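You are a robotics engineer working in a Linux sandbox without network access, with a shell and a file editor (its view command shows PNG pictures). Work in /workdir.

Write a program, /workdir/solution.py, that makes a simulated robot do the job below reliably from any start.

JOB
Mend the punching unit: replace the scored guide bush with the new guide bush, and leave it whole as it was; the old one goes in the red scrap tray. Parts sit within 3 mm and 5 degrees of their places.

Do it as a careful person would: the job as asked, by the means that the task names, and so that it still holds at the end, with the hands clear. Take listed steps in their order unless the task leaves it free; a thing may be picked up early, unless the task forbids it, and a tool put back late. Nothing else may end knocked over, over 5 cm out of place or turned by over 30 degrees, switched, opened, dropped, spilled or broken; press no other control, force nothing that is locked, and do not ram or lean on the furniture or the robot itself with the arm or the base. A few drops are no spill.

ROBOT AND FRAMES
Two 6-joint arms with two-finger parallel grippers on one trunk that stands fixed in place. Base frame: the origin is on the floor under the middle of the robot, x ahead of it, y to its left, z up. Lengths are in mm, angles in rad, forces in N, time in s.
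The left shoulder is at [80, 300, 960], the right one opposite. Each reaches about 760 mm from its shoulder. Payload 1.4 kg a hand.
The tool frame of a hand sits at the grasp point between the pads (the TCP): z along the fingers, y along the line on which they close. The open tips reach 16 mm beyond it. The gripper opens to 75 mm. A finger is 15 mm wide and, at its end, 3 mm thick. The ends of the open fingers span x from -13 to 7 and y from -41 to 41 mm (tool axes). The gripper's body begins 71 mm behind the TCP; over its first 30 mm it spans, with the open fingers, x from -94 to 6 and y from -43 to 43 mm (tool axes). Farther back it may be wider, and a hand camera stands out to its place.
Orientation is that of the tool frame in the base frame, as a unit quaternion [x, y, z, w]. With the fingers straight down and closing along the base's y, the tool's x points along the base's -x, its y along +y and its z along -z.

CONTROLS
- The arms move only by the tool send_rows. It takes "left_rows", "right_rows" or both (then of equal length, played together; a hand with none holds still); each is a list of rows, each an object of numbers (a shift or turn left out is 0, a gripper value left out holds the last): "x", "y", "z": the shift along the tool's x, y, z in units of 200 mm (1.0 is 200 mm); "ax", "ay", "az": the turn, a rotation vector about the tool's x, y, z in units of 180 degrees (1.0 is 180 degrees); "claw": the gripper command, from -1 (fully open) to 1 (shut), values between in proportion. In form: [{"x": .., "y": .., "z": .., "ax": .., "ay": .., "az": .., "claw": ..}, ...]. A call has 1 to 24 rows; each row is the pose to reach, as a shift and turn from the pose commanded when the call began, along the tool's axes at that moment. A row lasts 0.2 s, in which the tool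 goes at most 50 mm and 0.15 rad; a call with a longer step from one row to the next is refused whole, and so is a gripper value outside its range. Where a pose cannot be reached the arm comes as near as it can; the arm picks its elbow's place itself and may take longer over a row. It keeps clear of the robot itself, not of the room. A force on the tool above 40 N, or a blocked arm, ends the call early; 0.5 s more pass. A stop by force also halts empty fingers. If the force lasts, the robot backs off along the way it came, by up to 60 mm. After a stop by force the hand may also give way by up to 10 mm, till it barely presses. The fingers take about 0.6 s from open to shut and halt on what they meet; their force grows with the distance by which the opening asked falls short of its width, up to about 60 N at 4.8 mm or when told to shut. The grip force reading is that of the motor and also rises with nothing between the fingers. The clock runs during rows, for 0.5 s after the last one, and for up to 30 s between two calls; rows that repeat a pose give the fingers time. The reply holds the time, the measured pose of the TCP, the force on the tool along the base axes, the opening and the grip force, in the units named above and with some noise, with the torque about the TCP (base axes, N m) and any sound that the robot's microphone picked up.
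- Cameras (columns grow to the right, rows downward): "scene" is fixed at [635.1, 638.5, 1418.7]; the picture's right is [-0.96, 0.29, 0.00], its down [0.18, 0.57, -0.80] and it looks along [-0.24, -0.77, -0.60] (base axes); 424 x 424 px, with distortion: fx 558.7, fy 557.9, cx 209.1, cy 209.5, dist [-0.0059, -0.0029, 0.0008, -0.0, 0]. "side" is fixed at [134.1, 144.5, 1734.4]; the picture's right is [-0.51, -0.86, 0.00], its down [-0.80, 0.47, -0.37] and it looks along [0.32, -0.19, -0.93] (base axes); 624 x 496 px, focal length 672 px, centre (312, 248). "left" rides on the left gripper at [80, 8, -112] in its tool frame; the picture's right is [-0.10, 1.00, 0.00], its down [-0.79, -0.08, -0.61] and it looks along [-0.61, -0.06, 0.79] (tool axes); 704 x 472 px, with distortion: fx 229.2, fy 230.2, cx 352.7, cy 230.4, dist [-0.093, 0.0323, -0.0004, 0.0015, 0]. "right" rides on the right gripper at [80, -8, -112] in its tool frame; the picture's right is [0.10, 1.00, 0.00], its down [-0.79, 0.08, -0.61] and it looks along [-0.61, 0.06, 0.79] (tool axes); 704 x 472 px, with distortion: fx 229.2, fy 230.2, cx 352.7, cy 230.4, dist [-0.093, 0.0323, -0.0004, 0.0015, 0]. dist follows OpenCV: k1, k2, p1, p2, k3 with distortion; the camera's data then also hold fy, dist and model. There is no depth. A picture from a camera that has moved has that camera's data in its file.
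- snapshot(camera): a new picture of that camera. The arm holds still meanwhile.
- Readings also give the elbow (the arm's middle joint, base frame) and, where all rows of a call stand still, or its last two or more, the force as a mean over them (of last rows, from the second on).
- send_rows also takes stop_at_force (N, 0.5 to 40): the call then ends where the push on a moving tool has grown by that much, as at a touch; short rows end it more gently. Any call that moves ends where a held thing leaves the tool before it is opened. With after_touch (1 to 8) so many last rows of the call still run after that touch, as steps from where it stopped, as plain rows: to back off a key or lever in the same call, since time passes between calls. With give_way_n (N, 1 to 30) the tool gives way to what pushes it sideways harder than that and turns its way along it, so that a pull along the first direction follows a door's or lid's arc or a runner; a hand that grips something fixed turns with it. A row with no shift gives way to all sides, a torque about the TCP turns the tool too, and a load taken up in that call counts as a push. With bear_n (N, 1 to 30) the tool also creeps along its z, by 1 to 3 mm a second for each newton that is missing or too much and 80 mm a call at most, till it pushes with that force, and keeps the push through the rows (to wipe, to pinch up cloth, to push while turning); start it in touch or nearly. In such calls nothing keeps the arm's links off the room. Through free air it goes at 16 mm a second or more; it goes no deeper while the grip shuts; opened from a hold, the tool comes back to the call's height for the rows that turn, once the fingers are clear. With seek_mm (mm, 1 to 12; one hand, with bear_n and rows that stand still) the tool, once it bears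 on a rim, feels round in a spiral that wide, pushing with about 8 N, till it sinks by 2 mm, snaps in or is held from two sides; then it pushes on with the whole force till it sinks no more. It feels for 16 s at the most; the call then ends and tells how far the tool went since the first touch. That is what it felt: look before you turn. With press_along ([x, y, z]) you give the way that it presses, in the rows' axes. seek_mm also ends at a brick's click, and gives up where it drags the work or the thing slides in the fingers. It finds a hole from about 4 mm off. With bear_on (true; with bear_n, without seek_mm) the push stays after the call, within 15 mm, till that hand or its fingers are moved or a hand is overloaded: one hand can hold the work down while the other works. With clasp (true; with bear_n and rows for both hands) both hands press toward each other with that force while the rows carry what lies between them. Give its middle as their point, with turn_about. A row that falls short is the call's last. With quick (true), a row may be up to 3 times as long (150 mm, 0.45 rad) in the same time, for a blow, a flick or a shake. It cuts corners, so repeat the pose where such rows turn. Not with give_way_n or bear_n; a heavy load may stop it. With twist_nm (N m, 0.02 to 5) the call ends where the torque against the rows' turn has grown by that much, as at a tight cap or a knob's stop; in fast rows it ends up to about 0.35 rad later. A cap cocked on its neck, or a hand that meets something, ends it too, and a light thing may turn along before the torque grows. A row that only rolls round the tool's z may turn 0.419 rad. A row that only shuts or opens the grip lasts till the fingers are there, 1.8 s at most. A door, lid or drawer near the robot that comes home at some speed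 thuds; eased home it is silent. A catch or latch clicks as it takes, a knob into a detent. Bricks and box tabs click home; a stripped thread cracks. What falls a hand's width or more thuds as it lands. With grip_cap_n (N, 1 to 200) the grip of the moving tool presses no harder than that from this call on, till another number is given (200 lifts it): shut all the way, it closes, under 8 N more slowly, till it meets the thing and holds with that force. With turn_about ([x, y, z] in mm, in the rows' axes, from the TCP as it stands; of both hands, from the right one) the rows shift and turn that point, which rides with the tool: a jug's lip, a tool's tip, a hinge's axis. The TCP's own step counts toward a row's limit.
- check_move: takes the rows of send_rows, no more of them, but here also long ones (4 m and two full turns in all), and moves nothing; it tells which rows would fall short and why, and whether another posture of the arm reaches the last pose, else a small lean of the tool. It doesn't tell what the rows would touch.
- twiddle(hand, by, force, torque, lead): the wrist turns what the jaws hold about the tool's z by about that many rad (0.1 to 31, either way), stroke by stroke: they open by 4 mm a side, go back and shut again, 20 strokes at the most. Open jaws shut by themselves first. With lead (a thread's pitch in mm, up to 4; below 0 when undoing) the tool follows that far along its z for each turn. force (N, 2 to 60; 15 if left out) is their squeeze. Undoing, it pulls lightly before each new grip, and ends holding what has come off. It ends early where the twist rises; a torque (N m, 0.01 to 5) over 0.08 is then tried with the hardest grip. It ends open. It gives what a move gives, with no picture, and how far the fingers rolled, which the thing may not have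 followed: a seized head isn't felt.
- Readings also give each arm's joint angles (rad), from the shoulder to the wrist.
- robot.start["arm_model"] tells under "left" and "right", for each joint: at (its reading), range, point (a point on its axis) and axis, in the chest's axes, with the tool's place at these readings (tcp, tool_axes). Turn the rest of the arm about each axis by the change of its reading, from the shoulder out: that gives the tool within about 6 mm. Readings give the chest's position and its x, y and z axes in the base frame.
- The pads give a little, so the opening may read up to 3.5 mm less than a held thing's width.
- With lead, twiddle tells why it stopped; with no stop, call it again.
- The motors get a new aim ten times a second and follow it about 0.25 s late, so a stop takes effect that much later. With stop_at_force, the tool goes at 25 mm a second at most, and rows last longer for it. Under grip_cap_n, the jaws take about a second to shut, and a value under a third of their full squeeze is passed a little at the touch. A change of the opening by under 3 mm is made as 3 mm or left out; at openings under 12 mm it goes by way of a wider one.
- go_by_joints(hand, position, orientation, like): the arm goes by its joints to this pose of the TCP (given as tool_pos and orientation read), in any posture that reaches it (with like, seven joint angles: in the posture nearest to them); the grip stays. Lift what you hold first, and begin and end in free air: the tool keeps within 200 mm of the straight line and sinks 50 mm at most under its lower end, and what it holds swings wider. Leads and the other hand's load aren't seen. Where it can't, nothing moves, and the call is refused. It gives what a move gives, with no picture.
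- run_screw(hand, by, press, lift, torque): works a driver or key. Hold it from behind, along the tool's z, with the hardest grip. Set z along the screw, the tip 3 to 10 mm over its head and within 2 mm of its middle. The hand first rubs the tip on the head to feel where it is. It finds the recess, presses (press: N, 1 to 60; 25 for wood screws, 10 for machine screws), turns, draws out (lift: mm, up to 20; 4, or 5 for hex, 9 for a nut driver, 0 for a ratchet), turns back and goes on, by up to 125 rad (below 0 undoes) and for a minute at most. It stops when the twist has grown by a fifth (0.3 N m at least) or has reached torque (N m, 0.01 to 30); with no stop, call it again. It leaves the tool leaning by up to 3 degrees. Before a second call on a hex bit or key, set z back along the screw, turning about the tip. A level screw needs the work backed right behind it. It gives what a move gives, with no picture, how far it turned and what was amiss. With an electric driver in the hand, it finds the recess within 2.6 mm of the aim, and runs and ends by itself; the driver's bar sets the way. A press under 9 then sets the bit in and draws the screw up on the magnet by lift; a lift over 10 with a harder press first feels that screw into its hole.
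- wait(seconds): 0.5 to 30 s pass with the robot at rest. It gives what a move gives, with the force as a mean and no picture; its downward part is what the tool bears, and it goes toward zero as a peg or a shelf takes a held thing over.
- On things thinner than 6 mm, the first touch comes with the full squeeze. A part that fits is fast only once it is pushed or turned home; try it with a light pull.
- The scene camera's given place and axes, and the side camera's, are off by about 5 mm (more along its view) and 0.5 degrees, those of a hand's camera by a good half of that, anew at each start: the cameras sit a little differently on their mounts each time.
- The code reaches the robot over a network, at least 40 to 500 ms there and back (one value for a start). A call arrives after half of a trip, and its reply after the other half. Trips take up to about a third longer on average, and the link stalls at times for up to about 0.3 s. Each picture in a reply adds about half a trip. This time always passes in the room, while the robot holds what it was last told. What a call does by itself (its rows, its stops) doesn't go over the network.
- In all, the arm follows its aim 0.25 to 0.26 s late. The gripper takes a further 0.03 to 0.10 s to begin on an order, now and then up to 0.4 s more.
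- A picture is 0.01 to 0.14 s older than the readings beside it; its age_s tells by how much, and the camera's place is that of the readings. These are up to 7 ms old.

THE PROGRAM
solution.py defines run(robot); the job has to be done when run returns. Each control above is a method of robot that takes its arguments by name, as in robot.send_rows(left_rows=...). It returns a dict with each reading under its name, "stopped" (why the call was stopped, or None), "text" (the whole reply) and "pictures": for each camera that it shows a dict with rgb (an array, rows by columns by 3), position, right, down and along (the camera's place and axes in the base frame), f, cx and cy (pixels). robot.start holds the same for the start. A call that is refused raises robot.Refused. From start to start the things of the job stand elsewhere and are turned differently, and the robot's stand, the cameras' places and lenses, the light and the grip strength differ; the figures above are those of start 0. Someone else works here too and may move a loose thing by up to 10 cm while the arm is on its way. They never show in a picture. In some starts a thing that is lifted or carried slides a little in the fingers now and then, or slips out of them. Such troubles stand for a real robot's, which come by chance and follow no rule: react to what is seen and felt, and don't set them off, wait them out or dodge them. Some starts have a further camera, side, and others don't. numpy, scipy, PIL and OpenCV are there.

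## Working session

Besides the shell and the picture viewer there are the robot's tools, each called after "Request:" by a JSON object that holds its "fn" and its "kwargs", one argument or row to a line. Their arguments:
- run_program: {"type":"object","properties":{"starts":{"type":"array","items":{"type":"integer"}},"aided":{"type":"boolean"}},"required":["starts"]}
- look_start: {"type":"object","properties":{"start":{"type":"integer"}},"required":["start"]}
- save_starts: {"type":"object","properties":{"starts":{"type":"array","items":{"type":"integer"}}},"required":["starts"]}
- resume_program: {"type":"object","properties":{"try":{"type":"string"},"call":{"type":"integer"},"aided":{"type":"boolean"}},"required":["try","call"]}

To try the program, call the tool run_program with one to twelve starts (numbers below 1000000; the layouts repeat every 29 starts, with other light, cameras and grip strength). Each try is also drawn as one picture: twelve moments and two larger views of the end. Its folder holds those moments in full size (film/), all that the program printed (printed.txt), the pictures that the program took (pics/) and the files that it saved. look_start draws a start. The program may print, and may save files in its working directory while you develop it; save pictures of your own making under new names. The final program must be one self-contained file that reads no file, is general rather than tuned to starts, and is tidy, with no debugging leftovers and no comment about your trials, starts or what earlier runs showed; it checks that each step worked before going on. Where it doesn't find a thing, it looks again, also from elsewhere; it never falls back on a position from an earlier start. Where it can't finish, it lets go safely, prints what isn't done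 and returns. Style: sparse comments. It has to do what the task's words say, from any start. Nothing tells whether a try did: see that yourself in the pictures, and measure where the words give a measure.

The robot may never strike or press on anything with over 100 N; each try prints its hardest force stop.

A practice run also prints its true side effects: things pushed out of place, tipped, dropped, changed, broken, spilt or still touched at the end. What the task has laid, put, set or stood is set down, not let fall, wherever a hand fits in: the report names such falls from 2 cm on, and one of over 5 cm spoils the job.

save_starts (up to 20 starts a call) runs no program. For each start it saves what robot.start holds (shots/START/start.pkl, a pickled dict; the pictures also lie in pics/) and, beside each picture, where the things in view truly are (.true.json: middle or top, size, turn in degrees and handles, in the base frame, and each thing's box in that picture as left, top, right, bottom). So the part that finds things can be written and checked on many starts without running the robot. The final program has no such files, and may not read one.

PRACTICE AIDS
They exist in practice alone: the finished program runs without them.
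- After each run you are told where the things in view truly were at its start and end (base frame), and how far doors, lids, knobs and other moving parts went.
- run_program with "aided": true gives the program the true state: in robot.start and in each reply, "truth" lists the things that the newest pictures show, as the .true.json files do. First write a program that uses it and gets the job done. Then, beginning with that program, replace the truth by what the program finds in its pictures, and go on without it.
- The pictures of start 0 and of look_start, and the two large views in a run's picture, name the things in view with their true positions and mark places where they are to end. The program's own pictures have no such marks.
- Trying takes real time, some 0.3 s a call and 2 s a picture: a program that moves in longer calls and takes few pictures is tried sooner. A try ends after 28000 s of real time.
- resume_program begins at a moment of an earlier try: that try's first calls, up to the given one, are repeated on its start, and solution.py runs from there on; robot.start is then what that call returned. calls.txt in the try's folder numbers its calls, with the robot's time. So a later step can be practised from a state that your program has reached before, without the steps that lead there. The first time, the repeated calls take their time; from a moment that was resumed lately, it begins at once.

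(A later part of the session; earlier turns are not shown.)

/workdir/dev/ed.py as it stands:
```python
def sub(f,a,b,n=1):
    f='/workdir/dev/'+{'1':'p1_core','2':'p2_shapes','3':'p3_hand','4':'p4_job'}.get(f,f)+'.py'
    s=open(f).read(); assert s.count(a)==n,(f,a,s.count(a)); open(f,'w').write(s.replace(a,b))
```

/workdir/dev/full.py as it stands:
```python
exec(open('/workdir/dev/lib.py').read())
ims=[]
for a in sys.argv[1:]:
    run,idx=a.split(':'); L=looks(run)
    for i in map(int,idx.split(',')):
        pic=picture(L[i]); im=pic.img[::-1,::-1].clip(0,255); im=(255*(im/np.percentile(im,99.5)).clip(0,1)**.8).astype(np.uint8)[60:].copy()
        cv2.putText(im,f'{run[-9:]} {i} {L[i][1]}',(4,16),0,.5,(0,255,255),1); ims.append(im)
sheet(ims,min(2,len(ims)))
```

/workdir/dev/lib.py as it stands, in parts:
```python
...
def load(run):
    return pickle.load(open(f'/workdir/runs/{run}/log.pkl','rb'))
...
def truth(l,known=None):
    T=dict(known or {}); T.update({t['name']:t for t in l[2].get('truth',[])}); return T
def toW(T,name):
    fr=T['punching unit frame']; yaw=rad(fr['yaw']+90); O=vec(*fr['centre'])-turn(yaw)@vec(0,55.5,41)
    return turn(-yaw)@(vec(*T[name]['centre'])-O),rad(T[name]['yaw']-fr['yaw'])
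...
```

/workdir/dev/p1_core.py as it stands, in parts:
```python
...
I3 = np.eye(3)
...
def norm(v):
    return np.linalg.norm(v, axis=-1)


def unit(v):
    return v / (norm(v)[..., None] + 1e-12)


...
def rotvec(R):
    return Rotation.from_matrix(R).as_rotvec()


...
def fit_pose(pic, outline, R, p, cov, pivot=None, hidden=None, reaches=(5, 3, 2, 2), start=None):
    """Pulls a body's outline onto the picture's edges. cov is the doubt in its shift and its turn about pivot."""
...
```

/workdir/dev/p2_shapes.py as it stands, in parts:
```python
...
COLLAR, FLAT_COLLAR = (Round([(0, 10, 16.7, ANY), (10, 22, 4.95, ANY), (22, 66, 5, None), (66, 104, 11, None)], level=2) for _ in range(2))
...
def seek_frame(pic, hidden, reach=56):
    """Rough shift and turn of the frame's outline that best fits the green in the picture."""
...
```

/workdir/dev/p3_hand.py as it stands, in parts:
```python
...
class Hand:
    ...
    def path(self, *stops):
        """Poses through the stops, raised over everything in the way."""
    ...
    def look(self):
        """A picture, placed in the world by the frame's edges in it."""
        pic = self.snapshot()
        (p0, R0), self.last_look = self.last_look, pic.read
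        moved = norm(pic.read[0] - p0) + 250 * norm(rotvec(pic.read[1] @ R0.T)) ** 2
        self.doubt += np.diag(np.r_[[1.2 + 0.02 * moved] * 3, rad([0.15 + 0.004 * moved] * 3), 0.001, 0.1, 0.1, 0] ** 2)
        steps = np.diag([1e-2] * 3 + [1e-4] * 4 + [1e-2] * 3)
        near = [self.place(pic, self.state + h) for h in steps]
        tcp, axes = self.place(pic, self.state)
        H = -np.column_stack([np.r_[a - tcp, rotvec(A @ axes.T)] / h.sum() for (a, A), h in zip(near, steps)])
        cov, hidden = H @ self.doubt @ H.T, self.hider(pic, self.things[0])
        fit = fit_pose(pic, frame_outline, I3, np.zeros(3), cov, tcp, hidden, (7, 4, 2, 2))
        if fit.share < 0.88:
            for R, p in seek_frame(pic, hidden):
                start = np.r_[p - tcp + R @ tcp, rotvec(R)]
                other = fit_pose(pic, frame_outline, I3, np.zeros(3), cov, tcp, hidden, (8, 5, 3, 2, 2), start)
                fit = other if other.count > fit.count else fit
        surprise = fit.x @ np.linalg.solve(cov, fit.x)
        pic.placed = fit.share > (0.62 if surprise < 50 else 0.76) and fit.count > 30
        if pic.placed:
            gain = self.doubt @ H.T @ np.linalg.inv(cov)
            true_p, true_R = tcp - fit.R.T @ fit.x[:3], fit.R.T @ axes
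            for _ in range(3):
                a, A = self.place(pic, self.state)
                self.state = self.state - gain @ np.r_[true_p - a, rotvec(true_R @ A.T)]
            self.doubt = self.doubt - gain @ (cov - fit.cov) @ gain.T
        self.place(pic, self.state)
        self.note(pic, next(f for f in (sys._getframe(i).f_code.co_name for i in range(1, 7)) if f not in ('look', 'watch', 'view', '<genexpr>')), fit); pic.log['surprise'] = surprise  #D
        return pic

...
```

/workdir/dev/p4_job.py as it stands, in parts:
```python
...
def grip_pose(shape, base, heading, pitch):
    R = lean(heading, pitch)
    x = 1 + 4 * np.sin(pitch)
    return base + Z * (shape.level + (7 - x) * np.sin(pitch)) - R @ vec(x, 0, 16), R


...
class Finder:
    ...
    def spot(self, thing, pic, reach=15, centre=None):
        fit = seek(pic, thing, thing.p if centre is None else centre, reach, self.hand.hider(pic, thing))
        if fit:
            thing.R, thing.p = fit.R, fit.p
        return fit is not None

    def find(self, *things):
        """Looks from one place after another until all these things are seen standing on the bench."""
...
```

View /tmp/v.png

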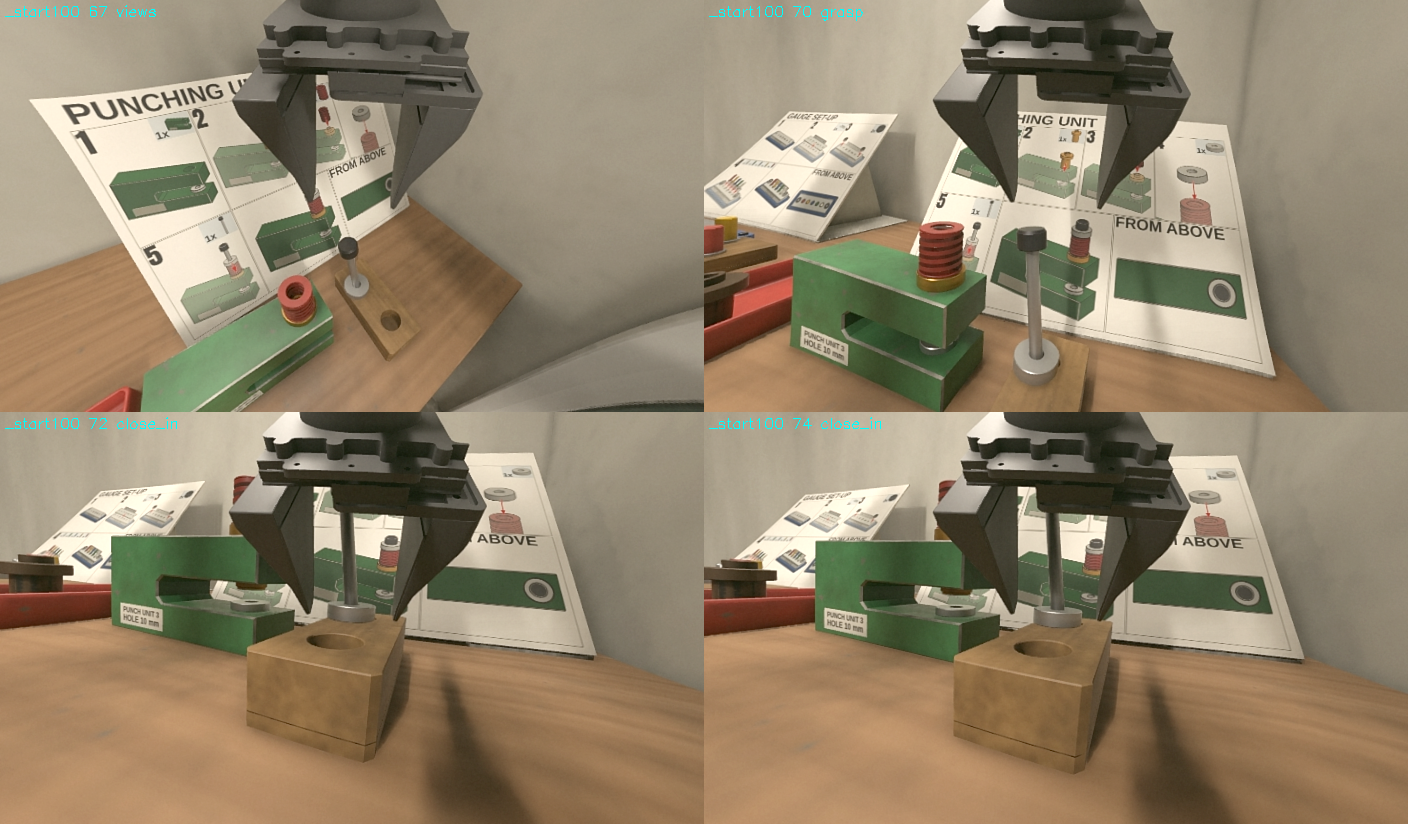

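```bash
cd /workdir; cat dev/lib.py; cat > /tmp/a.py <<'E'
exec(open('/workdir/dev/lib.py').read())
k=-1;T={}
for l in load('049_start100'):
    if l[0]=='look':
        k+=1; T=truth(l,T)
        if 64<=k<=76:
            t=truth(l)
            print(k,l[1],[(n,toW(T,n)[0].round(1),t[n].get('tilt')) for n in t if 'collar' in n or n=='punch' or 'block' in n], l[4]['things']['punch'][1].round(1), l[4]['t'].round(0))
E
python3 /tmp/a.py
```

```text
import sys,pickle,time,glob
exec(''.join(open(f'/workdir/dev/{p}.py').read() for p in ('p1_core','p2_shapes','p3_hand')))
np.set_printoptions(precision=1,suppress=True,linewidth=200)
def load(run):
    return pickle.load(open(f'/workdir/runs/{run}/log.pkl','rb'))
def looks(run): return [l for l in load(run) if l[0]=='look']
def picture(l):
    d=l[4]; pic=Picture(l[2]['pictures'][d['side']]); pic.R,pic.t,pic.tcp,pic.axes,pic.eye=d['R'],d['t'],d['tcp'],d['axes'],d['eye']; pic.gap=d['gap']; return pic
def truth(l,known=None):
    T=dict(known or {}); T.update({t['name']:t for t in l[2].get('truth',[])}); return T
def toW(T,name):
    fr=T['punching unit frame']; yaw=rad(fr['yaw']+90); O=vec(*fr['centre'])-turn(yaw)@vec(0,55.5,41)
    return turn(-yaw)@(vec(*T[name]['centre'])-O),rad(T[name]['yaw']-fr['yaw'])
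def crop(pic,C,w,S=400,label='',marks=()):
    c=pic.project(C); k=S/w*((C-pic.t)@pic.R[:,2])/230
    M=np.array([[-k,0,S/2+k*c[0]],[0,-k,S/2+k*c[1]]])
    a=cv2.warpAffine(pic.img,M,(S,S),flags=cv2.INTER_CUBIC); a=(255*(a.clip(0,255)/max(1,np.percentile(a,99.7))).clip(0,1)**0.8).astype(np.uint8).copy()
    for P in marks:
        for u in pic.project(P)@M[:,:2].T+M[:,2]: cv2.circle(a,(int(u[0]),int(u[1])),1,(0,255,255),-1)
    cv2.putText(a,label,(4,16),0,.5,(0,255,255),1); return a
def sheet(ims,n=4):
    while len(ims)%n: ims.append(ims[0]*0)
    cv2.imwrite('/tmp/v.png',np.vstack([np.hstack(ims[i:i+n]) for i in range(0,len(ims),n)])[...,::-1])
64 grasp [('spring collar', array([ 12. , -95.5,  35. ]), 0), ('tool block', array([-20. , -93.5,  15. ]), 0), ('gauge block', array([-10. , 396.5,  11. ]), 0)] [ 11.5 -93.5  30. ] [-106. -127.  133.]
65 lift [('spring collar', array([ 10. , -95.5, 128. ]), 1), ('tool block', array([-20. , -93.5,  15. ]), 0), ('gauge block', array([-10. , 396.5,  11. ]), 0)] [  7.9 -94.7  42.3] [-106. -127.  228.]
66 views [('spring collar', array([  7. , -82.5,  35. ]), 0), ('tool block', array([-20. , -93.5,  15. ]), 0), ('gauge block', array([-10. , 396.5,  11. ]), 0)] [ 10.2 -72.   95.8] [-134. -120.  301.]
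67 views [('spring collar', array([  7. , -82.5,  35. ]), 0), ('tool block', array([-20. , -93.5,  15. ]), 0), ('gauge block', array([-10. , 396.5,  11. ]), 0)] [ 10.2 -72.   95.8] [-113.   22.  335.]
68 views [('spring collar', array([  7. , -82.5,  35. ]), 0), ('tool block', array([-20. , -93.5,  15. ]), 0), ('gauge block', array([-10. , 396.5,  11. ]), 0)] [ 10.2 -72.   95.8] [ -36. -220.  346.]
69 views [('spring collar', array([  7. , -82.5,  35. ]), 0), ('tool block', array([-20. , -93.5,  15. ]), 0), ('gauge block', array([-10. , 396.5,  11. ]), 0)] [ 10.2 -72.   95.8] [-154. -221.  275.]
70 grasp [('spring collar', array([  7. , -82.5,  35. ]), 0), ('tool block', array([-20. , -93.5,  15. ]), 0), ('gauge block', array([-10. , 396.5,  11. ]), 0)] [  5.5 -81.8  30. ] [-142. -123.  181.]
71 close_in [('spring collar', array([  7. , -82.5,  35. ]), 0), ('tool block', array([-20. , -93.5,  15. ]), 0), ('gauge block', array([-10. , 396.5,  11. ]), 0)] [  6.  -81.6  30. ] [-142. -125.   75.]
72 close_in [('spring collar', array([  7. , -82.5,  35. ]), 0), ('tool block', array([-20. , -93.5,  15. ]), 0), ('gauge block', array([-10. , 396.5,  11. ]), 0)] [  5.  -80.8  30. ] [-146. -126.   60.]
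73 close_in [('spring collar', array([  7. , -82.5,  35. ]), 0), ('tool block', array([-20. , -93.5,  15. ]), 0), ('gauge block', array([-10. , 396.5,  11. ]), 0)] [  3.6 -80.9  30. ] [-145. -125.   74.]
74 close_in [('spring collar', array([  7. , -82.5,  35. ]), 0), ('tool block', array([-20. , -93.5,  15. ]), 0), ('gauge block', array([-10. , 396.5,  11. ]), 0)] [  5.  -80.8  30. ] [-145. -124.   62.]
75 views [('spring collar', array([ 42. , -67.5,  35. ]), 52), ('tool block', array([-20. , -93.5,  15. ]), 0), ('gauge block', array([-10. , 396.5,  11. ]), 0)] [  2.6 -81.   30. ] [-153. -131.  282.]
76 views [('spring collar', array([ 42. , -67.5,  35. ]), 52), ('tool block', array([-20. , -93.5,  15. ]), 0), ('gauge block', array([-10. , 396.5,  11. ]), 0)] [  2.6 -81.   30. ] [-119.   13.  282.]
```

```bash
cd /workdir; cat dev/p1_core.py | sed -n 60,290p
```

```text
class Trouble(Exception):
    pass


class Missed(Trouble):
    """A step failed, but the part's place is known."""


class Astray(Trouble):
    """A part is not where it was thought to be."""


class Picture:
    def __init__(self, pic):
        self.img = pic["rgb"].astype(np.float32)
        self.R = Rotation.from_matrix(np.column_stack([pic["right"], pic["down"], pic["along"]])).as_matrix()
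        self.t = np.array(pic["position"], float)
        self.f = vec(pic["f"], pic.get("fy", pic["f"]))
        self.c = vec(pic["cx"], pic["cy"])
        self.dist = np.array(pic.get("dist", np.zeros(5)), float)
        self.blurred = {}

    def slopes(self, blur):
        if blur not in self.blurred:
            soft = cv2.GaussianBlur(np.log(self.img + 12), (0, 0), blur)
            self.blurred[blur] = [cv2.Sobel(soft, -1, *d) * blur / 4 for d in ((1, 0), (0, 1))]
        return self.blurred[blur]

    def project(self, P):
        Q = (P - self.t) @ self.R
        z = np.maximum(Q[..., 2], 1.0)
        x, y = Q[..., 0] / z, Q[..., 1] / z
        r = np.minimum(x * x + y * y, 9.0)
        k1, k2, p1, p2, k3 = self.dist
        g = 1 + r * (k1 + r * (k2 + r * k3))
        uv = np.stack([x * g + 2 * p1 * x * y + p2 * (r + 2 * x * x), y * g + p1 * (r + 2 * y * y) + 2 * p2 * x * y], -1)
        return np.clip(uv * self.f + self.c, -3000, 3000)

    def rays(self, uv):
        K = np.array([[self.f[0], 0, self.c[0]], [0, self.f[1], self.c[1]], [0, 0, 1]])
        xy = cv2.undistortPoints(np.asarray(uv, float).reshape(-1, 1, 2), K, self.dist).reshape(-1, 2)
        return np.c_[xy, np.ones(len(xy))] @ self.R.T

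    def on_level(self, uv, z):
        d = self.rays(uv)
        return self.t + d * ((z - self.t[2]) / np.minimum(d[:, 2], -1e-3))[:, None]

    def inside(self, uv, margin=5):
        h, w = self.img.shape[:2]
        return (uv[..., 0] > margin) & (uv[..., 0] < w - 1 - margin) & (uv[..., 1] > margin) & (uv[..., 1] < h - 1 - margin)


def sample(img, uv):
    flat = uv.reshape(-1, 2).astype(np.float32)
    grid = np.resize(flat, (len(flat) // 1024 + 1, 1024, 2))
    out = cv2.remap(img, grid, None, cv2.INTER_LINEAR, borderMode=cv2.BORDER_REPLICATE)
    return out.reshape((-1,) + img.shape[2:])[:len(flat)].reshape(uv.shape[:-1] + img.shape[2:])


# An outline has one row per point: place, tangent, way inward, colour gained inward, 1 for a thin line.
ANY, GREEN, RED = vec(0, 0, 0), vec(-1, 1, 0), vec(1, -1, 0)
STEEL, DARK, YELLOW, GREY = vec(0, 0, 0), -vec(0.3, 0.3, 0.3), vec(0, 1, -1), vec(-0.25, -0.75, 1)


def marks(P, T, D, colour, thin=0):
    cols = [np.broadcast_to(np.asarray(a, float), P.shape) for a in (P, T, D, colour)]
    return np.hstack(cols + [np.full((len(P), 1), float(thin))])


def line(a, b, inward, colour, thin=0, step=3.0, trim=2.0):
    a, b = vec(*a), vec(*b)
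    length = norm(b - a)
    s = np.linspace(trim, length - trim, max(2, int(length / step)))
    return marks(a + s[:, None] * unit(b - a), unit(b - a), inward, colour, thin)


def normals(pic, edges, R, p):
    P = edges[:, :3] @ R.T + p
    uv = pic.project(P)
    along = unit(pic.project(P + 0.2 * edges[:, 3:6] @ R.T) - uv)
    n = along[:, ::-1] * (1, -1)
    n *= np.sign((n * (pic.project(P + 0.2 * edges[:, 6:9] @ R.T) - uv)).sum(1))[:, None]
    return P, uv, n


def find_edges(pic, edges, uv, n, reach):
    """Offset along the normal, and weight, of the picture's edge that best suits each point."""
    s = np.arange(-reach - 1.5, reach + 1.6, 0.5)
    at = uv[:, None] + np.arange(s[0] - 2.5, s[-1] + 2.6, 0.5)[:, None] * n[:, None]
    side = (n[:, ::-1] * (1, -1))[:, None]
    row = sum(sample(pic.img, at + k * side) for k in (-1.2, 0, 1.2)) / 3
    colour = edges[:, None, 9:12]

    def response(row):
        step = row[:, 7:-3] + row[:, 6:-4] - row[:, 4:-6] - row[:, 3:-7]
        groove = row[:, 10:] + row[:, :-10] - 2 * row[:, 5:-5]
        change = np.where(edges[:, 12, None, None] > 0, groove, step)
        return np.where(norm(colour) > 0, (change * colour).sum(2), 0.4 * norm(change))

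    e = 3 * response(row) / (row[:, 7:-3].mean(2) + row[:, 3:-7].mean(2) + row.mean((1, 2))[:, None] + 30)
    peaks = e[:, 3:-3] * (e[:, 3:-3] >= e[:, 2:-4]) * (e[:, 3:-3] >= e[:, 4:-2])
    i, k = np.arange(len(uv)), (peaks * (1 - 0.5 * (s[3:-3] / reach) ** 2)).argmax(1)
    weight = np.clip(peaks[i, k] / 0.25, 0, 1) * (peaks[i, k] > 0.06)
    # Blur shifts an edge toward its dark side, except in linear light.
    e = response((row / 255) ** 2.2)
    k = k + 1 + e[i[:, None], k[:, None] + np.arange(1, 6)].argmax(1)
    a, b, c = e[i, k - 1], e[i, k], e[i, k + 1]
    return s[k] + 0.5 * np.clip((a - c) / (2 * np.minimum(a - 2 * b + c, -1e-9)), -0.5, 0.5), weight


def fit_pose(pic, outline, R, p, cov, pivot=None, hidden=None, reaches=(5, 3, 2, 2), start=None):
    """Pulls a body's outline onto the picture's edges. cov is the doubt in its shift and its turn about pivot."""
    pivot = p if pivot is None else pivot
    prior = np.linalg.inv(cov)
    x = np.zeros(6) if start is None else start.copy()

    def pose(x):
        Q = rot(x[3:])
        return Q @ R, pivot + Q @ (p - pivot) + x[:3]

    info, share, count = prior, 0.0, 0
    for reach in reaches:
        R1, p1 = pose(x)
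        edges = outline(R1.T @ (pic.t - p1))
        P, uv, n = normals(pic, edges, R1, p1)
        seen = pic.inside(uv) if hidden is None else pic.inside(uv) & ~hidden(P)
        if seen.sum() < 8:
            return Fit(*pose(x), x, cov, 0.0, 0)
        edges, uv, n = edges[seen], uv[seen], n[seen]
        offset, weight = find_edges(pic, edges, uv, n, reach)
        goal = uv + n * offset[:, None]

        def miss(x):
            R2, p2 = pose(x)
            return ((pic.project(edges[:, :3] @ R2.T + p2) - goal) * n).sum(1)

        for _ in range(3):
            r = miss(x)
            J = np.column_stack([(miss(x + h) - r) / h.sum() for h in np.diag([1e-2] * 3 + [1e-4] * 3)])
            w = weight / (1 + (r / max(0.5, reach / 4)) ** 2) / 0.7 ** 2
            info = J.T @ (J * w[:, None]) + prior
            x = x - np.linalg.solve(info, J.T @ (w * r) + prior @ x)
        good = (weight > 0) & (np.abs(miss(x)) < 0.9)
        share, count = good.mean(), int(good.sum())
    return Fit(*pose(x), x, np.linalg.inv(info), share, count)


class Fit:
    def __init__(self, R, p, x, cov, share, count):
        self.R, self.p, self.x, self.cov, self.share, self.count = R, p, x, cov, share, count


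def match(pic, outline, spots, R, blur, hidden, tile=45):
    """For each spot: how well the outline suits the picture's edges there, and the share of it that is in sight."""
    gx, gy = pic.slopes(blur)
    out = np.zeros((2, len(spots)))
    tiles = np.unique(np.floor((spots - spots.min(0, initial=np.inf)) / tile), axis=0, return_inverse=True)[1].ravel()
    for k in np.unique(tiles):
        these = tiles == k
        middle = spots[these].mean(0)
        edges = outline((pic.t - middle) @ R)
        edges = edges[edges[:, 12] == 0]
        edges = edges[::len(edges) // 70 + 1]
        if not len(edges):
            continue
        P, _, n = normals(pic, edges, R, middle)
        uv = pic.project(P + (spots[these] - middle)[:, None])
        a, b = sample(gx, uv), sample(gy, uv)
        across, along = a * n[:, :1] + b * n[:, 1:], a * n[:, 1:] - b * n[:, :1]
        colour, u, v = edges[:, 9:12], (across ** 2).sum(2), (along ** 2).sum(2)
        gain = (across * colour).sum(2)
        score = np.where(norm(colour) > 0, gain / np.sqrt(gain ** 2 + (along * colour).sum(2) ** 2 + 0.05 ** 2),
                         (u - v) / (u + v + 0.07 ** 2))
        seen = pic.inside(uv, 2) if hidden is None else pic.inside(uv, 2) & ~hidden(P)
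        out[:, these] = (score * seen).mean(1), seen.mean(1)
    return out


def sweep(pic, outline, spots, turns=(I3,), blur=1.0, hidden=None):
    """Scores the outline at each spot and in each turn; yields (score, R, p), best first and well apart."""
    spots = spots[pic.inside(pic.project(spots), -20)]
    scores, seen = np.stack([match(pic, outline, spots, R, blur, hidden) for R in turns], 2)
    scores /= np.maximum(seen, 0.65)
    while scores.size and scores.max() > 0:
        i, k = np.unravel_index(scores.argmax(), scores.shape)
        yield scores[i, k], turns[k], spots[i]
        scores[np.ix_(norm(spots - spots[i]) < 20, [np.trace(R.T @ turns[k]) > 2.8 for R in turns])] = 0


def yaws(step, span=360):
    return [turn(a) for a in rad(np.arange(0, span, step))]


def grid(centre, reach, step):
    x, y = (np.arange(-r, r + 0.1, step) for r in np.broadcast_to(reach, 2))
    return centre + np.stack(np.meshgrid(x, y, [0.0]), -1).reshape(-1, 3)


class Arm:
    def __init__(self, model, chest):
        keep = [i for i, a in enumerate(model["axis"]) if norm(vec(*a)) > 0.5]
        self.keep = keep
        self.q0 = vec(*model["at"])[keep]
        self.limits = np.array(model["range"])[keep]
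        self.points = np.array(model["point"])[keep] + chest
        self.axes = unit(np.array(model["axis"])[keep])
        self.tcp = vec(*model["tcp"]) + chest
        self.R0 = Rotation.from_matrix(np.array(model["tool_axes"]).T).as_matrix()

    def forward(self, q):
        R, t, points, axes = I3, np.zeros(3), [], []
        for point, axis, a in zip(self.points, self.axes, q - self.q0):
            points.append(R @ point + t)
            axes.append(R @ axis)
            Q = rot(axis * a)
            t, R = t + R @ (point - Q @ point), R @ Q
        p = R @ self.tcp + t
        return p, R @ self.R0, np.vstack([np.cross(axes, p - np.array(points)).T, np.array(axes).T])

    def inverse(self, p, R, q):
        scale = vec(1, 1, 1, 200, 200, 200)
        for _ in range(40):
            p1, R1, J = self.forward(q)
            e = np.r_[p - p1, rotvec(R @ R1.T)] * scale
            if norm(e) < 0.01:
                break
            J = J * scale[:, None]
            dq = np.linalg.solve(J.T @ J + 4 * np.eye(6), J.T @ e)
            q = np.clip(q + dq * min(1, 0.4 / np.abs(dq).max()), self.limits[:, 0], self.limits[:, 1])
        return q, norm(e)
```

```bash
cd /workdir; python3 dev/show.py 049_start104 | grep -n -A22 "plan new" | cut -c1-200 | head -60; du -sh runs; df -h . | tail -1
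```

```text
46:   plan new bush (27.5 -17.5 14.0)
47-38 c141 grasp 0.06/2 tcp(83.6 -68.8 150.6) g57.7 seek 0.78 0.87 145 (75.2 -79.8 -5.4)|height 0.87 (-6.6 -6.7 -5.4)|seek 0.79 0.87 143 (74.4 -79.6 -0.0)
48-39 c143 close_in 0.81/70 tcp(56.0 -90.9 125.2) g57.7 seek 0.41 0.42 45 (84.5 -94.1 -0.0)|seek 0.23 0.45 25 (59.9 -96.9 -0.0)
49-   astray the new bush is not where it was
50-40 c146 views 0.42/140 tcp(35.9 -89.7 190.2) g57.7 
51-41 c148 views 0.87/47 tcp(53.6 -21.6 186.8) g57.7 
52-42 c150 views 0.84/67 tcp(67.3 -140.0 148.1) g57.7 
53-43 c153 views 0.90/239 tcp(-11.9 -135.7 182.4) g57.7 any 0 0.98 0.63 (83.4 -73.6 26.4) 0|any 0 0.98 0.61 (83.6 -73.5 26.1) 0|any 21 0.5 0.37 (82.2 -67.8 25.0) 0|any 14 0.75 0.54 (86.6 -71.8 24.2) 0
54-   found new bush (82.6 -74.1 0.0) (0.0 0.0 1.0) 43.35
55:   plan new bush (93.4 26.8 34.0)
56-44 c155 grasp 0.97/172 tcp(76.9 -78.6 116.2) g57.7 seek 0.79 0.84 157 (82.0 -74.6 0.0)
57-45 c157 close_in 0.96/155 tcp(77.4 -77.8 72.0) g57.7 seek 0.75 0.77 137 (82.0 -74.1 0.0)
58-46 c163 close_in 0.91/130 tcp(76.1 -76.7 56.7) g57.7 seek 0.75 0.75 129 (81.9 -74.0 0.0)
59-   miss new bush 0 (0.1 -0.2 0.4)
60-47 c165 grasp 0.89/125 tcp(76.2 -76.7 56.2) g35.1 
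61-48 c168 lift 0.95/168 tcp(66.8 -78.3 59.2) g35.1 part(70.2 -76.1 2.9) tilt(2.3 0.6) err(-1.7 -0.3 0.4) T2 held 0.67 83 (0.4 0.2 0.0) (0.1 -0.1 -0.0)
62-49 c171 bring 0.98/307 tcp(-6.1 -8.6 153.1) g35.1 part(-0.2 -5.7 96.9) tilt(0.3 -0.2) err(-1.1 -0.3 0.4) T0 held 0.79 117 (-0.4 -0.2 0.0) (-0.1 0.2 0.0)
63-50 c175 rub 0.97/307 tcp(-4.6 -2.6 144.7) g35.1 part(1.2 -0.1 88.6) tilt(0.1 -0.1) err(-0.8 -0.6 0.1) T0 held 0.78 116 (0.0 0.0 0.0) (-0.0 0.1 0.0)
64-(-1.7 0.7 -2.2) (-1.2 3.4 -2.6) (-1.8 -1.2 -2.4) (-0.8 3.6 -2.3) (-1.3 -4.6 -2.2) (-0.4 2.2 -2.1) (-1.0 -3.2 -2.5) (-0.2 2.3 -2.3) (-1.1 -3.8 -2.6) (0.2 2.0 -1.9) (-0.4 -3.6 -2.3) (0.8 2.2 -1.9) (-
65-52 c228 bring 1.00/213 tcp(-4.5 50.3 157.6) g34.8 part(1.0 52.8 101.5) tilt(0.2 0.4) err(-0.9 -0.5 0.0) T0 held 0.62 92 (0.1 0.0 0.1) (-0.2 -0.1 0.0)|slid 0.64 94 (-0.4 -0.3 0.5) (-0.0 -0.3 0.0)
66-53 c234 release 0.98/229 tcp(-5.9 51.9 137.8) g34.8 part(-1.8 54.3 82.1) tilt(0.9 0.3) err(-1.4 -0.1 -0.4) T1 
67-   astray the new bush would not go in
68:   plan new bush (23.1 -0.5 26.0)
69-54 c239 grasp 0.99/259 tcp(-2.2 57.4 180.5) g58.0 seek 0.82 0.77 141 (-2.5 54.7 82.0)
70-55 c241 close_in 0.98/260 tcp(-5.8 58.4 153.5) g58.0 seek 0.8 0.74 135 (-2.7 54.5 82.0)
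71-56 c247 close_in 0.98/264 tcp(-7.5 53.4 139.7) g58.0 seek 0.81 0.75 135 (-2.8 54.5 82.0)
72-   miss new bush 0 (0.1 1.2 -0.2)
73-57 c249 grasp 1.00/267 tcp(-7.1 53.9 139.0) g35.1 
74-58 c252 lift 1.00/266 tcp(-11.7 51.6 147.8) g35.1 part(-8.6 50.7 90.7) tilt(1.3 0.8) err(-1.0 0.6 0.2) T2 held 0.74 109 (0.4 -0.0 -0.0) (-0.0 -0.3 0.0)
75-59 c255 bring 0.99/263 tcp(-6.6 0.4 154.8) g35.1 part(-3.1 0.9 97.7) tilt(1.2 0.2) err(-0.5 0.5 0.2) T1 held 0.79 117 (0.1 0.1 -0.0) (0.3 -0.5 -0.0)
76-60 c259 rub 0.98/261 tcp(-3.3 -0.7 147.4) g35.1 part(1.7 0.1 90.4) tilt(-0.2 0.0) err(-1.4 0.6 0.9) T0 held 0.81 121 (0.0 0.0 -0.0) (0.3 -0.5 0.0)
77-(-1.5 1.6 -2.0) (-1.1 3.3 -1.8) (-0.8 -1.3 -2.0) (-1.0 3.4 -1.6) (-1.2 -1.7 -2.1) (-1.0 3.5 -1.8) (-1.1 -2.0 -1.6) (-0.8 3.3 -1.7) (-0.9 -2.0 -1.5) (-1.0 3.7 -1.8) (-0.8 -2.8 -1.8) (-0.6 6.6 -1.4) 
78-(-1.7 0.1 54.5)F3 (0.9 -1.0 49.7)F3 (-1.5 0.5 46.5)F3 (1.1 -0.5 44.5)F4 62 c295 release 0.97/226 tcp(-5.0 -1.0 100.4) g34.6 part(-1.0 0.2 43.3) tilt(0.8 -0.3) err(-0.6 0.6 -0.2) T0 
79-63 c298 check 0.96/232 tcp(-4.2 0.0 103.2) g57.7 along 0.85 -1.0
80-   plan spring (26.6 34.6 18.0)
81-64 c301 grasp 0.95/193 tcp(-6.4 104.7 159.8) g53.8 seek 0.89 0.92 122 (-2.9 104.6 82.0)
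82-65 c303 close_in 0.98/200 tcp(-5.0 107.0 126.4) g53.8 seek 0.86 0.87 115 (-3.0 105.0 82.0)
83-66 c310 close_in 0.98/199 tcp(-5.0 102.6 107.8) g53.8 seek 0.87 0.83 110 (-2.9 105.2 82.0)
84-   miss spring 0 (0.4 0.9 1.6)
85-67 c312 grasp 0.99/204 tcp(-5.1 102.3 106.6) g29.9 
86-68 c315 lift 0.99/212 tcp(-6.6 101.6 118.9) g29.9 part(-4.0 103.3 94.2) tilt(0.6 0.4) err(-0.8 -0.1 0.2) T1 held 0.89 96 (0.4 0.6 0.0) (0.7 -0.4 -0.0)
87-69 c318 bring 0.96/313 tcp(-1.7 -0.9 142.1) g29.9 part(1.7 1.2 117.4) tilt(0.4 -0.4) err(-0.1 0.6 -0.6) T0 held 0.93 100 (-0.2 -0.4 0.1) (0.3 -0.4 -0.0)
88-70 c322 rub 0.96/309 tcp(-3.5 -3.1 128.8) g29.9 part(0.0 -1.5 104.3) tilt(-0.1 -0.1) err(-1.0 -0.1 0.3) T0 held 0.92 98 (0.1 0.2 0.0) (0.5 -0.5 -0.0)
89-(-1.0 -0.3 0.1) (-0.7 2.3 -0.0) (-1.4 -2.1 0.1) (-1.6 3.4 -4.4) (-2.8 2.5 94.6)F4 (-1.4 -1.1 91.6)F4 71 c332 release 0.94/292 tcp(-4.3 -1.7 116.2) g29.9 part(-1.0 0.4 91.6) tilt(0.6 -0.5) err(0.1 0
90-72 c335 check 0.97/288 tcp(-4.6 -1.7 116.8) g53.0 along 0.84 -1.5
12G	runs
/dev/vda        252G   14G   68G  18% /
```

```bash
cd /workdir; python3 dev/show.py 049_start104 37 41 s | cut -c1-200; python3 dev/show.py 049_start105 | grep -n -A12 "plan new" | cut -c1-200 | head -16; python3 dev/full.py 049_start104:38,39,44,46
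```

```text
37 c138 check 0.71/71 tcp(-42.9 201.3 62.0) g57.7 seek 0.72 0.86 156 (-42.8 200.8 4.0)
   plan new bush (27.5 -17.5 14.0)
      c139 n13 t229 tcp(-43.0 201.0 167.6) lag(0.1 -0.9 -11.3) F(-1.5 -0.5 -1.3) Mz-0.02 g57.7  
      c140 n17 t234 tcp(83.8 -69.2 150.7) lag(0.7 1.2 6.0) F(-5.5 -0.7 -0.1) Mz0.04 g57.7  
38 c141 grasp 0.06/2 tcp(83.6 -68.8 150.6) g57.7 seek 0.78 0.87 145 (75.2 -79.8 -5.4)|height 0.87 (-6.6 -6.7 -5.4)|seek 0.79 0.87 143 (74.4 -79.6 -0.0)
      c142 n19 t239 tcp(74.3 -78.5 74.2) lag(1.5 3.0 10.0) F(-0.5 0.5 0.2) Mz0.0 g57.7  
39 c143 close_in 0.81/70 tcp(56.0 -90.9 125.2) g57.7 seek 0.41 0.42 45 (84.5 -94.1 -0.0)|seek 0.23 0.45 25 (59.9 -96.9 -0.0)
   astray the new bush is not where it was
      c144 n4 t241 tcp(58.2 -90.6 153.0) lag(-1.7 0.6 -11.8) F(2.4 0.7 -1.2) Mz-0.01 g57.7  
      c145 n7 t244 tcp(35.7 -89.8 190.4) lag(-0.4 -4.5 -10.5) F(-0.5 0.3 -2.8) Mz-0.03 g57.7  
40 c146 views 0.42/140 tcp(35.9 -89.7 190.2) g57.7 
      c147 n13 t248 tcp(43.9 -52.4 186.7) lag(-2.7 -2.7 -9.4) F(5.0 0.9 -0.5) Mz0.03 g57.7  
49:   plan new bush (32.4 -112.7 38.0)
50-40 c149 grasp 0.98/91 tcp(76.0 -53.0 189.1) g58.0 seek 0.83 0.85 153 (69.8 -62.2 -0.0)
51-41 c152 close_in 0.96/133 tcp(74.1 -57.8 77.5) g58.0 seek 0.81 0.88 158 (70.1 -61.2 -0.0)
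52-42 c157 close_in 0.90/118 tcp(69.2 -53.8 57.0) g58.0 seek 0.64 0.67 121 (70.1 -61.2 -0.0)
53-   miss new bush 0 (-0.6 3.7 -0.1)
54-43 c159 close_in 0.94/133 tcp(72.7 -55.5 71.5) g58.0 seek 0.71 0.84 150 (70.5 -60.9 -0.0)
55-44 c164 close_in 0.90/121 tcp(71.5 -54.7 59.6) g58.0 seek 0.6 0.76 139 (70.3 -61.0 0.0)
56-   miss new bush 1 (-0.9 1.2 -2.6)
57-45 c167 close_in 0.94/126 tcp(73.6 -56.7 57.8) g58.0 seek 0.61 0.75 135 (70.3 -61.2 0.0)
58-   miss new bush 2 (-1.7 -1.3 -0.9)
59-46 c169 grasp 0.92/94 tcp(72.5 -55.5 51.9) g35.1 
60-47 c172 lift 0.89/132 tcp(68.4 -51.1 57.9) g35.1 part(64.8 -55.5 6.0) tilt(1.4 -1.3) err(0.4 1.5 0.5) T2 held 0.84 124 (0.1 0.3 0.0) (0.4 0.0 -0.0)
61-48 c175 bring 0.98/133 tcp(-3.1 9.7 150.2) g35.1 part(-0.6 7.3 98.2) tilt(0.8 -2.7) err(-1.0 2.2 0.7) T3 held 0.74 109 (0.3 -0.4 0.1) (0.2 0.2 0.0)
--
67:   plan new bush (19.5 -50.8 18.0)
68-53 c244 grasp 0.88/178 tcp(0.8 52.9 180.8) g58.2 seek 0.79 0.97 174 (0.4 53.7 82.0)
```

View /tmp/v.png

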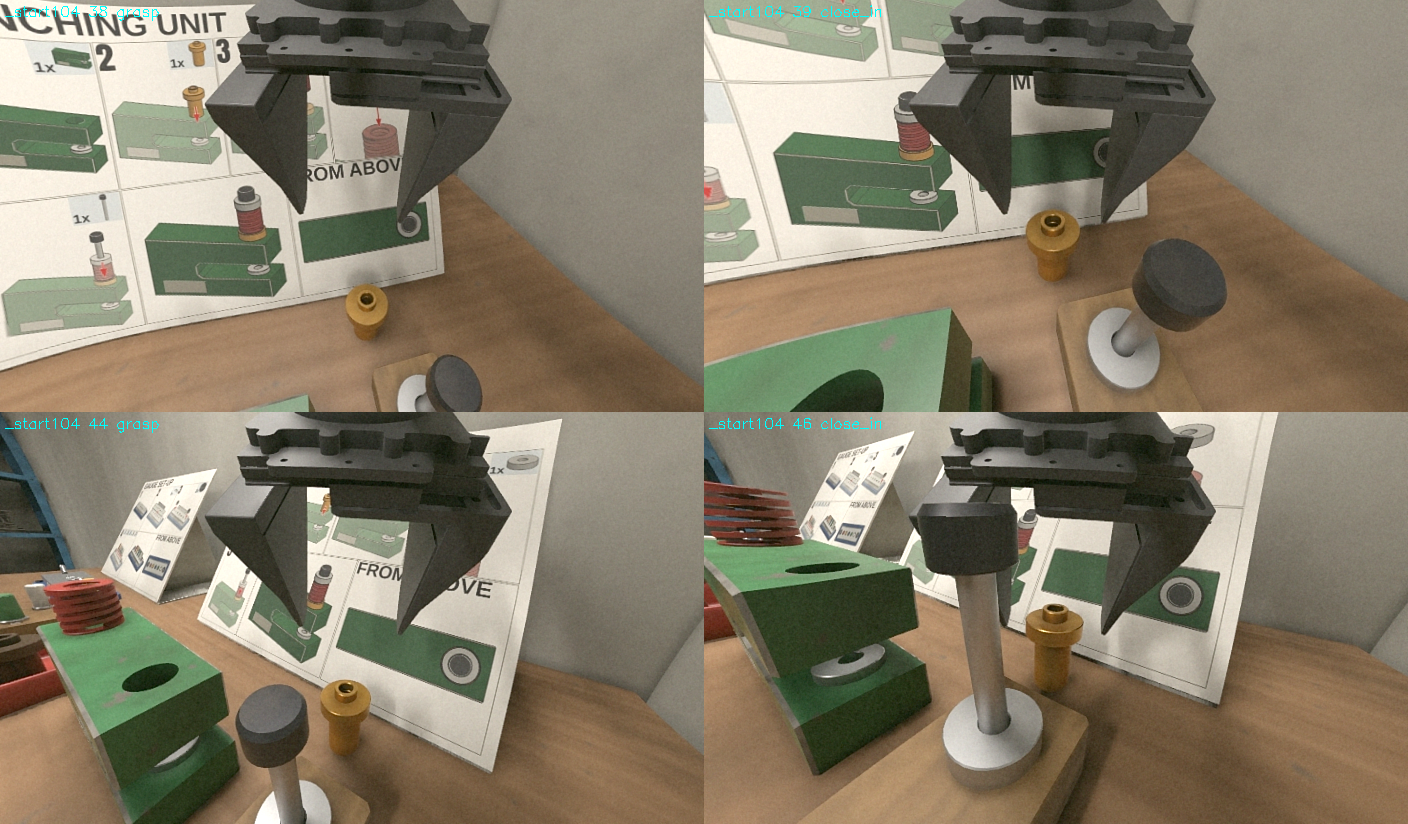

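```bash
cd /workdir; cat > /tmp/a.py <<'E'
exec(open('/workdir/dev/lib.py').read())
import os
n=0
for d in sorted(glob.glob('/workdir/runs/0[34]*_start*')):
    run=os.path.basename(d)
    if run[:3]<'033' or not os.path.exists(d+'/log.pkl'): continue
    k=-1; last=None; prev=None
    try: L=load(run)
    except Exception as e: continue
    for l in L:
        if l[0]=='send': last=l[5][0]
        if l[0]=='look':
            k+=1; e=l[4]; s=e.get('surprise')
            if s is None: continue
            n+=1
            if s>50 and e['share']>0.76 and e['count']>30: print(run,k,l[1],round(s),round(e['share'],2),e['count'],(e['tcp']-last).round(0) if last is not None else '')
            last=e['tcp']
print(n)
E
python3 /tmp/a.py
```

```text
040_start6 3 views 124 0.82 235 [-26.  19.  63.]
2596
```

```bash
cd /workdir; sed -i 's/if s>50 and e\[.share.\]>0.76 and e\[.count.\]>30:/if last is not None and norm(e["tcp"]-last)>22 and k>4:/' /tmp/a.py; python3 /tmp/a.py
```

```text
034_start15 33 views 4 0.95 118 [  0. -23.  30.]
034_start15 34 views 23 0.96 225 [ -8.  22. -32.]
035_start12 10 views 6 0.79 111 [  8. -20. -29.]
035_start12 11 views 27 0.91 297 [-6. 19. 27.]
035_start13 10 views 4 0.86 126 [  0.  -3. -31.]
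035_start13 11 views 19 0.88 284 [-1.  9. 29.]
035_start13 13 views 2 0.64 150 [ 12.   8. -19.]
035_start7 11 views 2 0.7 102 [  4.  23. -16.]
035_start7 12 views 7 0.96 304 [ -9. -19.  18.]
036_start36 82 grasp 6 0.63 69 [-14.  -5.  24.]
036_start36 87 grasp 5 0.63 73 [-20.  -1.  15.]
036_start36 90 views 2 0.78 211 [ 20.  -2. -17.]
042_start13 10 views 9 0.98 47 [ 22.  10. -24.]
049_start104 39 close_in 15 0.81 70 [-18. -12.  51.]
049_start104 41 views 19 0.87 47 [10. 31.  0.]
049_start104 42 views 6 0.84 67 [  8. -25. -45.]
2596
```

```bash
cd /workdir; cat dev/mkr.py dev/t_punch.txt dev/ed.py dev/build.py; cat dev/xd.py dev/xq.py; cat dev/tape.py
```

```text
# usage: mkr.py tail RUN:call ...   -> dev/xr.py, built into solution.py
exec(open('/workdir/dev/lib.py').read())
import os
tab={}
for a in sys.argv[2:]:
    run,n=a.split(':'); calls=[l for l in load(run) if l[0] in('send','look')]
    if n=='d':
        k=0
        for l in load(run):
            k+=l[0] in('send','look')
            if l[0]=='drop' and l[1]=='punch': break
        n=k+(run[:3]<'037' and run[:3]=='035')+(run[:3]>='037')
    n=int(n); l=calls[n-1]; assert l[0]=='send'
    tab[tuple(l[2]['right_tool_pos']+l[2]['left_tool_pos'])]=(run,n); print(run,n)
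open('/workdir/dev/xr.py','w').write(f'''

TAB={tab}
def run(robot):
    robot = Tape(robot); here = vec(*robot.start['right_tool_pos'], *robot.start['left_tool_pos'])
    job = restore(robot, *TAB[min(TAB, key=lambda k: norm(vec(*k) - here))]); job.hand.held = job.hand.held if job.hand.gap > 5 else None
    h = job.hand; h.aim = h.goal = h.q; h.take(robot.robot.go_by_joints(hand=h.side, position=h.p.tolist(), orientation=Rotation.from_matrix(h.R).as_quat().tolist())); h.lead = h.lead * 0
    try:
{open('/workdir/dev/'+sys.argv[1]).read()}
        print('OK')
    except Trouble as t:
        print('Trouble', t)
    finally:
        pickle.dump(LOG, open('log.pkl', 'wb')); robot.save()
''')
os.system('python3 /workdir/dev/build.py dev xr')
        job.hand.jaws(55); job.recover(job.punch)
        if not job.is_parked(job.punch): job.see_to(job.punch, job.park_punch, job.is_parked)
        if not job.punch.upright(): job.see_to(job.punch, job.refit_punch, is_home)
def sub(f,a,b,n=1):
    f='/workdir/dev/'+{'1':'p1_core','2':'p2_shapes','3':'p3_hand','4':'p4_job'}.get(f,f)+'.py'
    s=open(f).read(); assert s.count(a)==n,(f,a,s.count(a)); open(f,'w').write(s.replace(a,b))
import sys,re
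parts=['p1_core','p2_shapes','p3_hand','p4_job']
if sys.argv[1]!='final': parts=parts+['tape']+sys.argv[2:]
s=''.join(open(f'/workdir/dev/{p}.py').read() for p in parts)
if sys.argv[1]=='final':
    s=''.join(l for l in s.splitlines(True) if not l.rstrip().endswith('#D'))
    s=re.sub(r'\n{4,}','\n\n\n',s)
open('/workdir/solution.py','w').write(s); compile(s,'solution.py','exec'); print(len(s.splitlines()),'lines')
DROPS.update({'spring':1,'scored bush':1,'new bush':1})


DROPS.update({'punch': 1})
def run(robot):
    robot = Tape(robot); job = Job(robot)
    try:
        job.find_unit(); job.find(job.new, job.block, job.tray)
        job.see_to(job.punch, job.park_punch, job.is_parked)
        if not job.punch.upright(): job.see_to(job.punch, job.refit_punch, is_home)
        print('OK')
    except Trouble as t:
        print('Trouble', t)
    finally:
        pickle.dump(LOG, open('log.pkl', 'wb')); robot.save()


SHAPES={k:v for k,v in globals().items() if isinstance(v,(Round,Box))}
def freeze(job):
    if job is None or job.hand is None: return None
    name={id(v):k for k,v in SHAPES.items()}
    def th(t): d=dict(t.__dict__); d['shape']=name.get(id(t.shape)) or t.shape.waist-5; d['whole']=name[id(t.whole)]; del d['home'],d['hue']; return d
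    def ha(h):
        d={k:v for k,v in h.__dict__.items() if k not in('robot','things','arm')}
        d['held']=h.held and job.things.index(h.held); d['mount']=dict(h.mount.__dict__); return d
    return pickle.dumps(([th(t) for t in job.things],[ha(h) for h in job.hands],job.hands.index(job.hand)))
def restore(robot,run,n):
    start,calls,states=pickle.load(open(f'/workdir/runs/{run}/tape.pkl','rb'))
    robot.start=start; job=Job(robot); robot.job=job
    things,hands,k=pickle.loads(states[n])
    for t,d in zip(job.things,things): d.pop('hue',0); w=d.pop('whole',None); t.whole=SHAPES[w] if w else t.whole; t.__dict__.update(d); t.shape=SHAPES[d['shape']] if isinstance(d['shape'],str) else punch_shape(d['shape'])
    for h,d in zip(job.hands,hands):
        h.mount.__dict__.update(d.pop('mount')); h.__dict__.update(d); h.held=None if d['held'] is None else job.things[d['held']]
    job.hand=job.hands[k]
    return job
DROPS,SEED={},0
class Tape:
    def __init__(self,robot):
        self.robot,self.calls,self.states,self.job=robot,[],[],None
        self.start,self.Refused=robot.start,robot.Refused
    def __getattr__(self,name):
        def call(**kw):
            self.states.append(freeze(self.job))
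            if name=='send_rows': self.spoil(kw,sys._getframe(1))
            r=getattr(self.robot,name)(**kw)
            self.calls.append(name); return r
        return call
    def spoil(self,kw,f):
        part=self.job and self.job.hand and self.job.hand.held
        if not part or DROPS.get(part.name,0)<=0: return
        if not hasattr(Tape,'rng'): Tape.rng=np.random.default_rng(int(self.start['pictures']['scene']['rgb'].astype(int).sum())+SEED)
        names=[]; g=f
        while g: names.append(g.f_code.co_name); g=g.f_back
        rows=next(iter(kw.values()))
        if 'travel' not in names or 'lay' in names or Tape.rng.random()>(.15 if 'rise' in names else len(rows)/13): return
        k=int(Tape.rng.integers(0,min(11 if part.name=='punch' else 16,len(rows)))); DROPS[part.name]-=1
        rows[k]['claw']=float(1-(part.width+9)/37.5); del rows[k+3:]
        self.job.hand.aim=self.job.hand.goal=f.f_locals['fine'][f.f_locals['i']+len(rows)-1]
        rows+=[dict(rows[-1],claw=c) for c in (rows[k]['claw'],1.,1.,1.,1.)]
    def save(self):
        self.states.append(freeze(self.job)); pickle.dump((self.start,self.calls,self.states),open('tape.pkl','wb'))
```

```bash
cd /workdir; mkdir -p dev/old/ctx12a; cp dev/p[1-4]_*.py dev/old/ctx12a/; cat > /tmp/e.py <<'E'
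exec(open('/workdir/dev/ed.py').read())
sub('4','''    x = 1 + 4 * np.sin(pitch)
''','''    x = 7 if shape is FLAT_COLLAR else 1 + 4 * np.sin(pitch)
''')
sub('4','''        if fit:
            thing.R, thing.p = fit.R, fit.p
        return fit is not None
''','''        if fit:
            sight = unit(fit.p - pic.t)
            # A nearly level view tells little about distance.
            guessed = sight * (1, 1, 0) * (sight @ (fit.p - thing.p)) if centre is None and sight[2] > -0.33 else 0
            thing.R, thing.p = fit.R, fit.p - guessed
        return fit is not None
''')
sub('3','''        fit = fit_pose(pic, frame_outline, I3, np.zeros(3), cov, tcp, hidden, (7, 4, 2, 2))
        if fit.share < 0.88:
            for R, p in seek_frame(pic, hidden):
                start = np.r_[p - tcp + R @ tcp, rotvec(R)]
                other = fit_pose(pic, frame_outline, I3, np.zeros(3), cov, tcp, hidden, (8, 5, 3, 2, 2), start)
                fit = other if other.count > fit.count else fit
        surprise = fit.x @ np.linalg.solve(cov, fit.x)
        pic.placed = fit.share > (0.62 if surprise < 50 else 0.76) and fit.count > 30
''','''
        def sound(fit):
            bold = norm(fit.x[:3]) > 24 or fit.x @ np.linalg.solve(cov, fit.x) > 50
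            return fit.share > 0.76 and fit.count > 140 if bold else fit.share > 0.62 and fit.count > 30

        fits = [fit_pose(pic, frame_outline, I3, np.zeros(3), cov, tcp, hidden, (7, 4, 2, 2))]
        if fits[0].share < 0.88:
            fits += [fit_pose(pic, frame_outline, I3, np.zeros(3), cov, tcp, hidden, (8, 5, 3, 2, 2), np.r_[p - tcp + R @ tcp, rotvec(R)])
                     for R, p in seek_frame(pic, hidden)]
        fit = max(fits, key=lambda fit: (sound(fit), fit.count))
        pic.placed = sound(fit)
''')
sub('3',"; pic.log['surprise'] = surprise  #D","; pic.log['surprise'] = fit.x @ np.linalg.solve(cov, fit.x); pic.log['placed'] = pic.placed  #D")
E
python3 /tmp/e.py
cat > /tmp/a.py <<'E'
exec(open('/workdir/dev/lib.py').read())
import os
for d in sorted(glob.glob('/workdir/runs/0[234]*_start*')):
    run=os.path.basename(d)
    if run[:3] not in('030','031','034','036','049') or not os.path.exists(d+'/log.pkl'): continue
    out=[];last=None
    for l in load(run):
        if l[0]=='send': last=l[5][0]
        if l[0]=='look' and l[1]!='lookout':
            e=l[4]; out.append((round(norm(e['tcp']-last)),e['count'],round(e['share'],2))); 
            break
    print(run[-6:],out,end=' ')
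E
python3 /tmp/a.py
```

```text
tart47 [(19, 255, np.float64(0.86))] tart56 [(11, 269, np.float64(0.91))] tart58 [(3, 298, np.float64(0.94))] tart67 [(15, 273, np.float64(0.85))] tart61 [(27, 277, np.float64(0.92))] tart62 [(21, 295, np.float64(0.92))] tart68 [(42, 283, np.float64(0.88))] tart75 [(23, 251, np.float64(0.85))] tart80 [(27, 288, np.float64(0.89))] tart86 [(15, 289, np.float64(0.92))] tart10 [(46, 280, np.float64(0.86))] tart11 [(30, 275, np.float64(0.91))] tart14 [(4, 290, np.float64(0.91))] tart15 [(26, 278, np.float64(0.91))] tart19 [(33, 288, np.float64(0.88))] tart21 [(13, 278, np.float64(0.88))] tart23 [(49, 286, np.float64(0.86))] tart26 [(35, 234, np.float64(0.91))] tart30 [(10, 292, np.float64(0.91))] tart31 [(21, 289, np.float64(0.89))] tart34 [(36, 252, np.float64(0.85))] tart35 [(22, 280, np.float64(0.88))] tart36 [(27, 267, np.float64(0.9))] tart37 [(12, 282, np.float64(0.89))] tart41 [(10, 287, np.float64(0.91))] tart42 [(68, 291, np.float64(0.86))] art100 [(68, 308, np.float64(0.9))] art101 [(53, 283, np.float64(0.82))] art102 [(26, 276, np.float64(0.92))] art103 [(24, 272, np.float64(0.87))] art104 [(21, 259, np.float64(0.89))] art105 [(35, 236, np.float64(0.79))] art106 [(32, 285, np.float64(0.87))] art107 [(32, 296, np.float64(0.93))] 
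```

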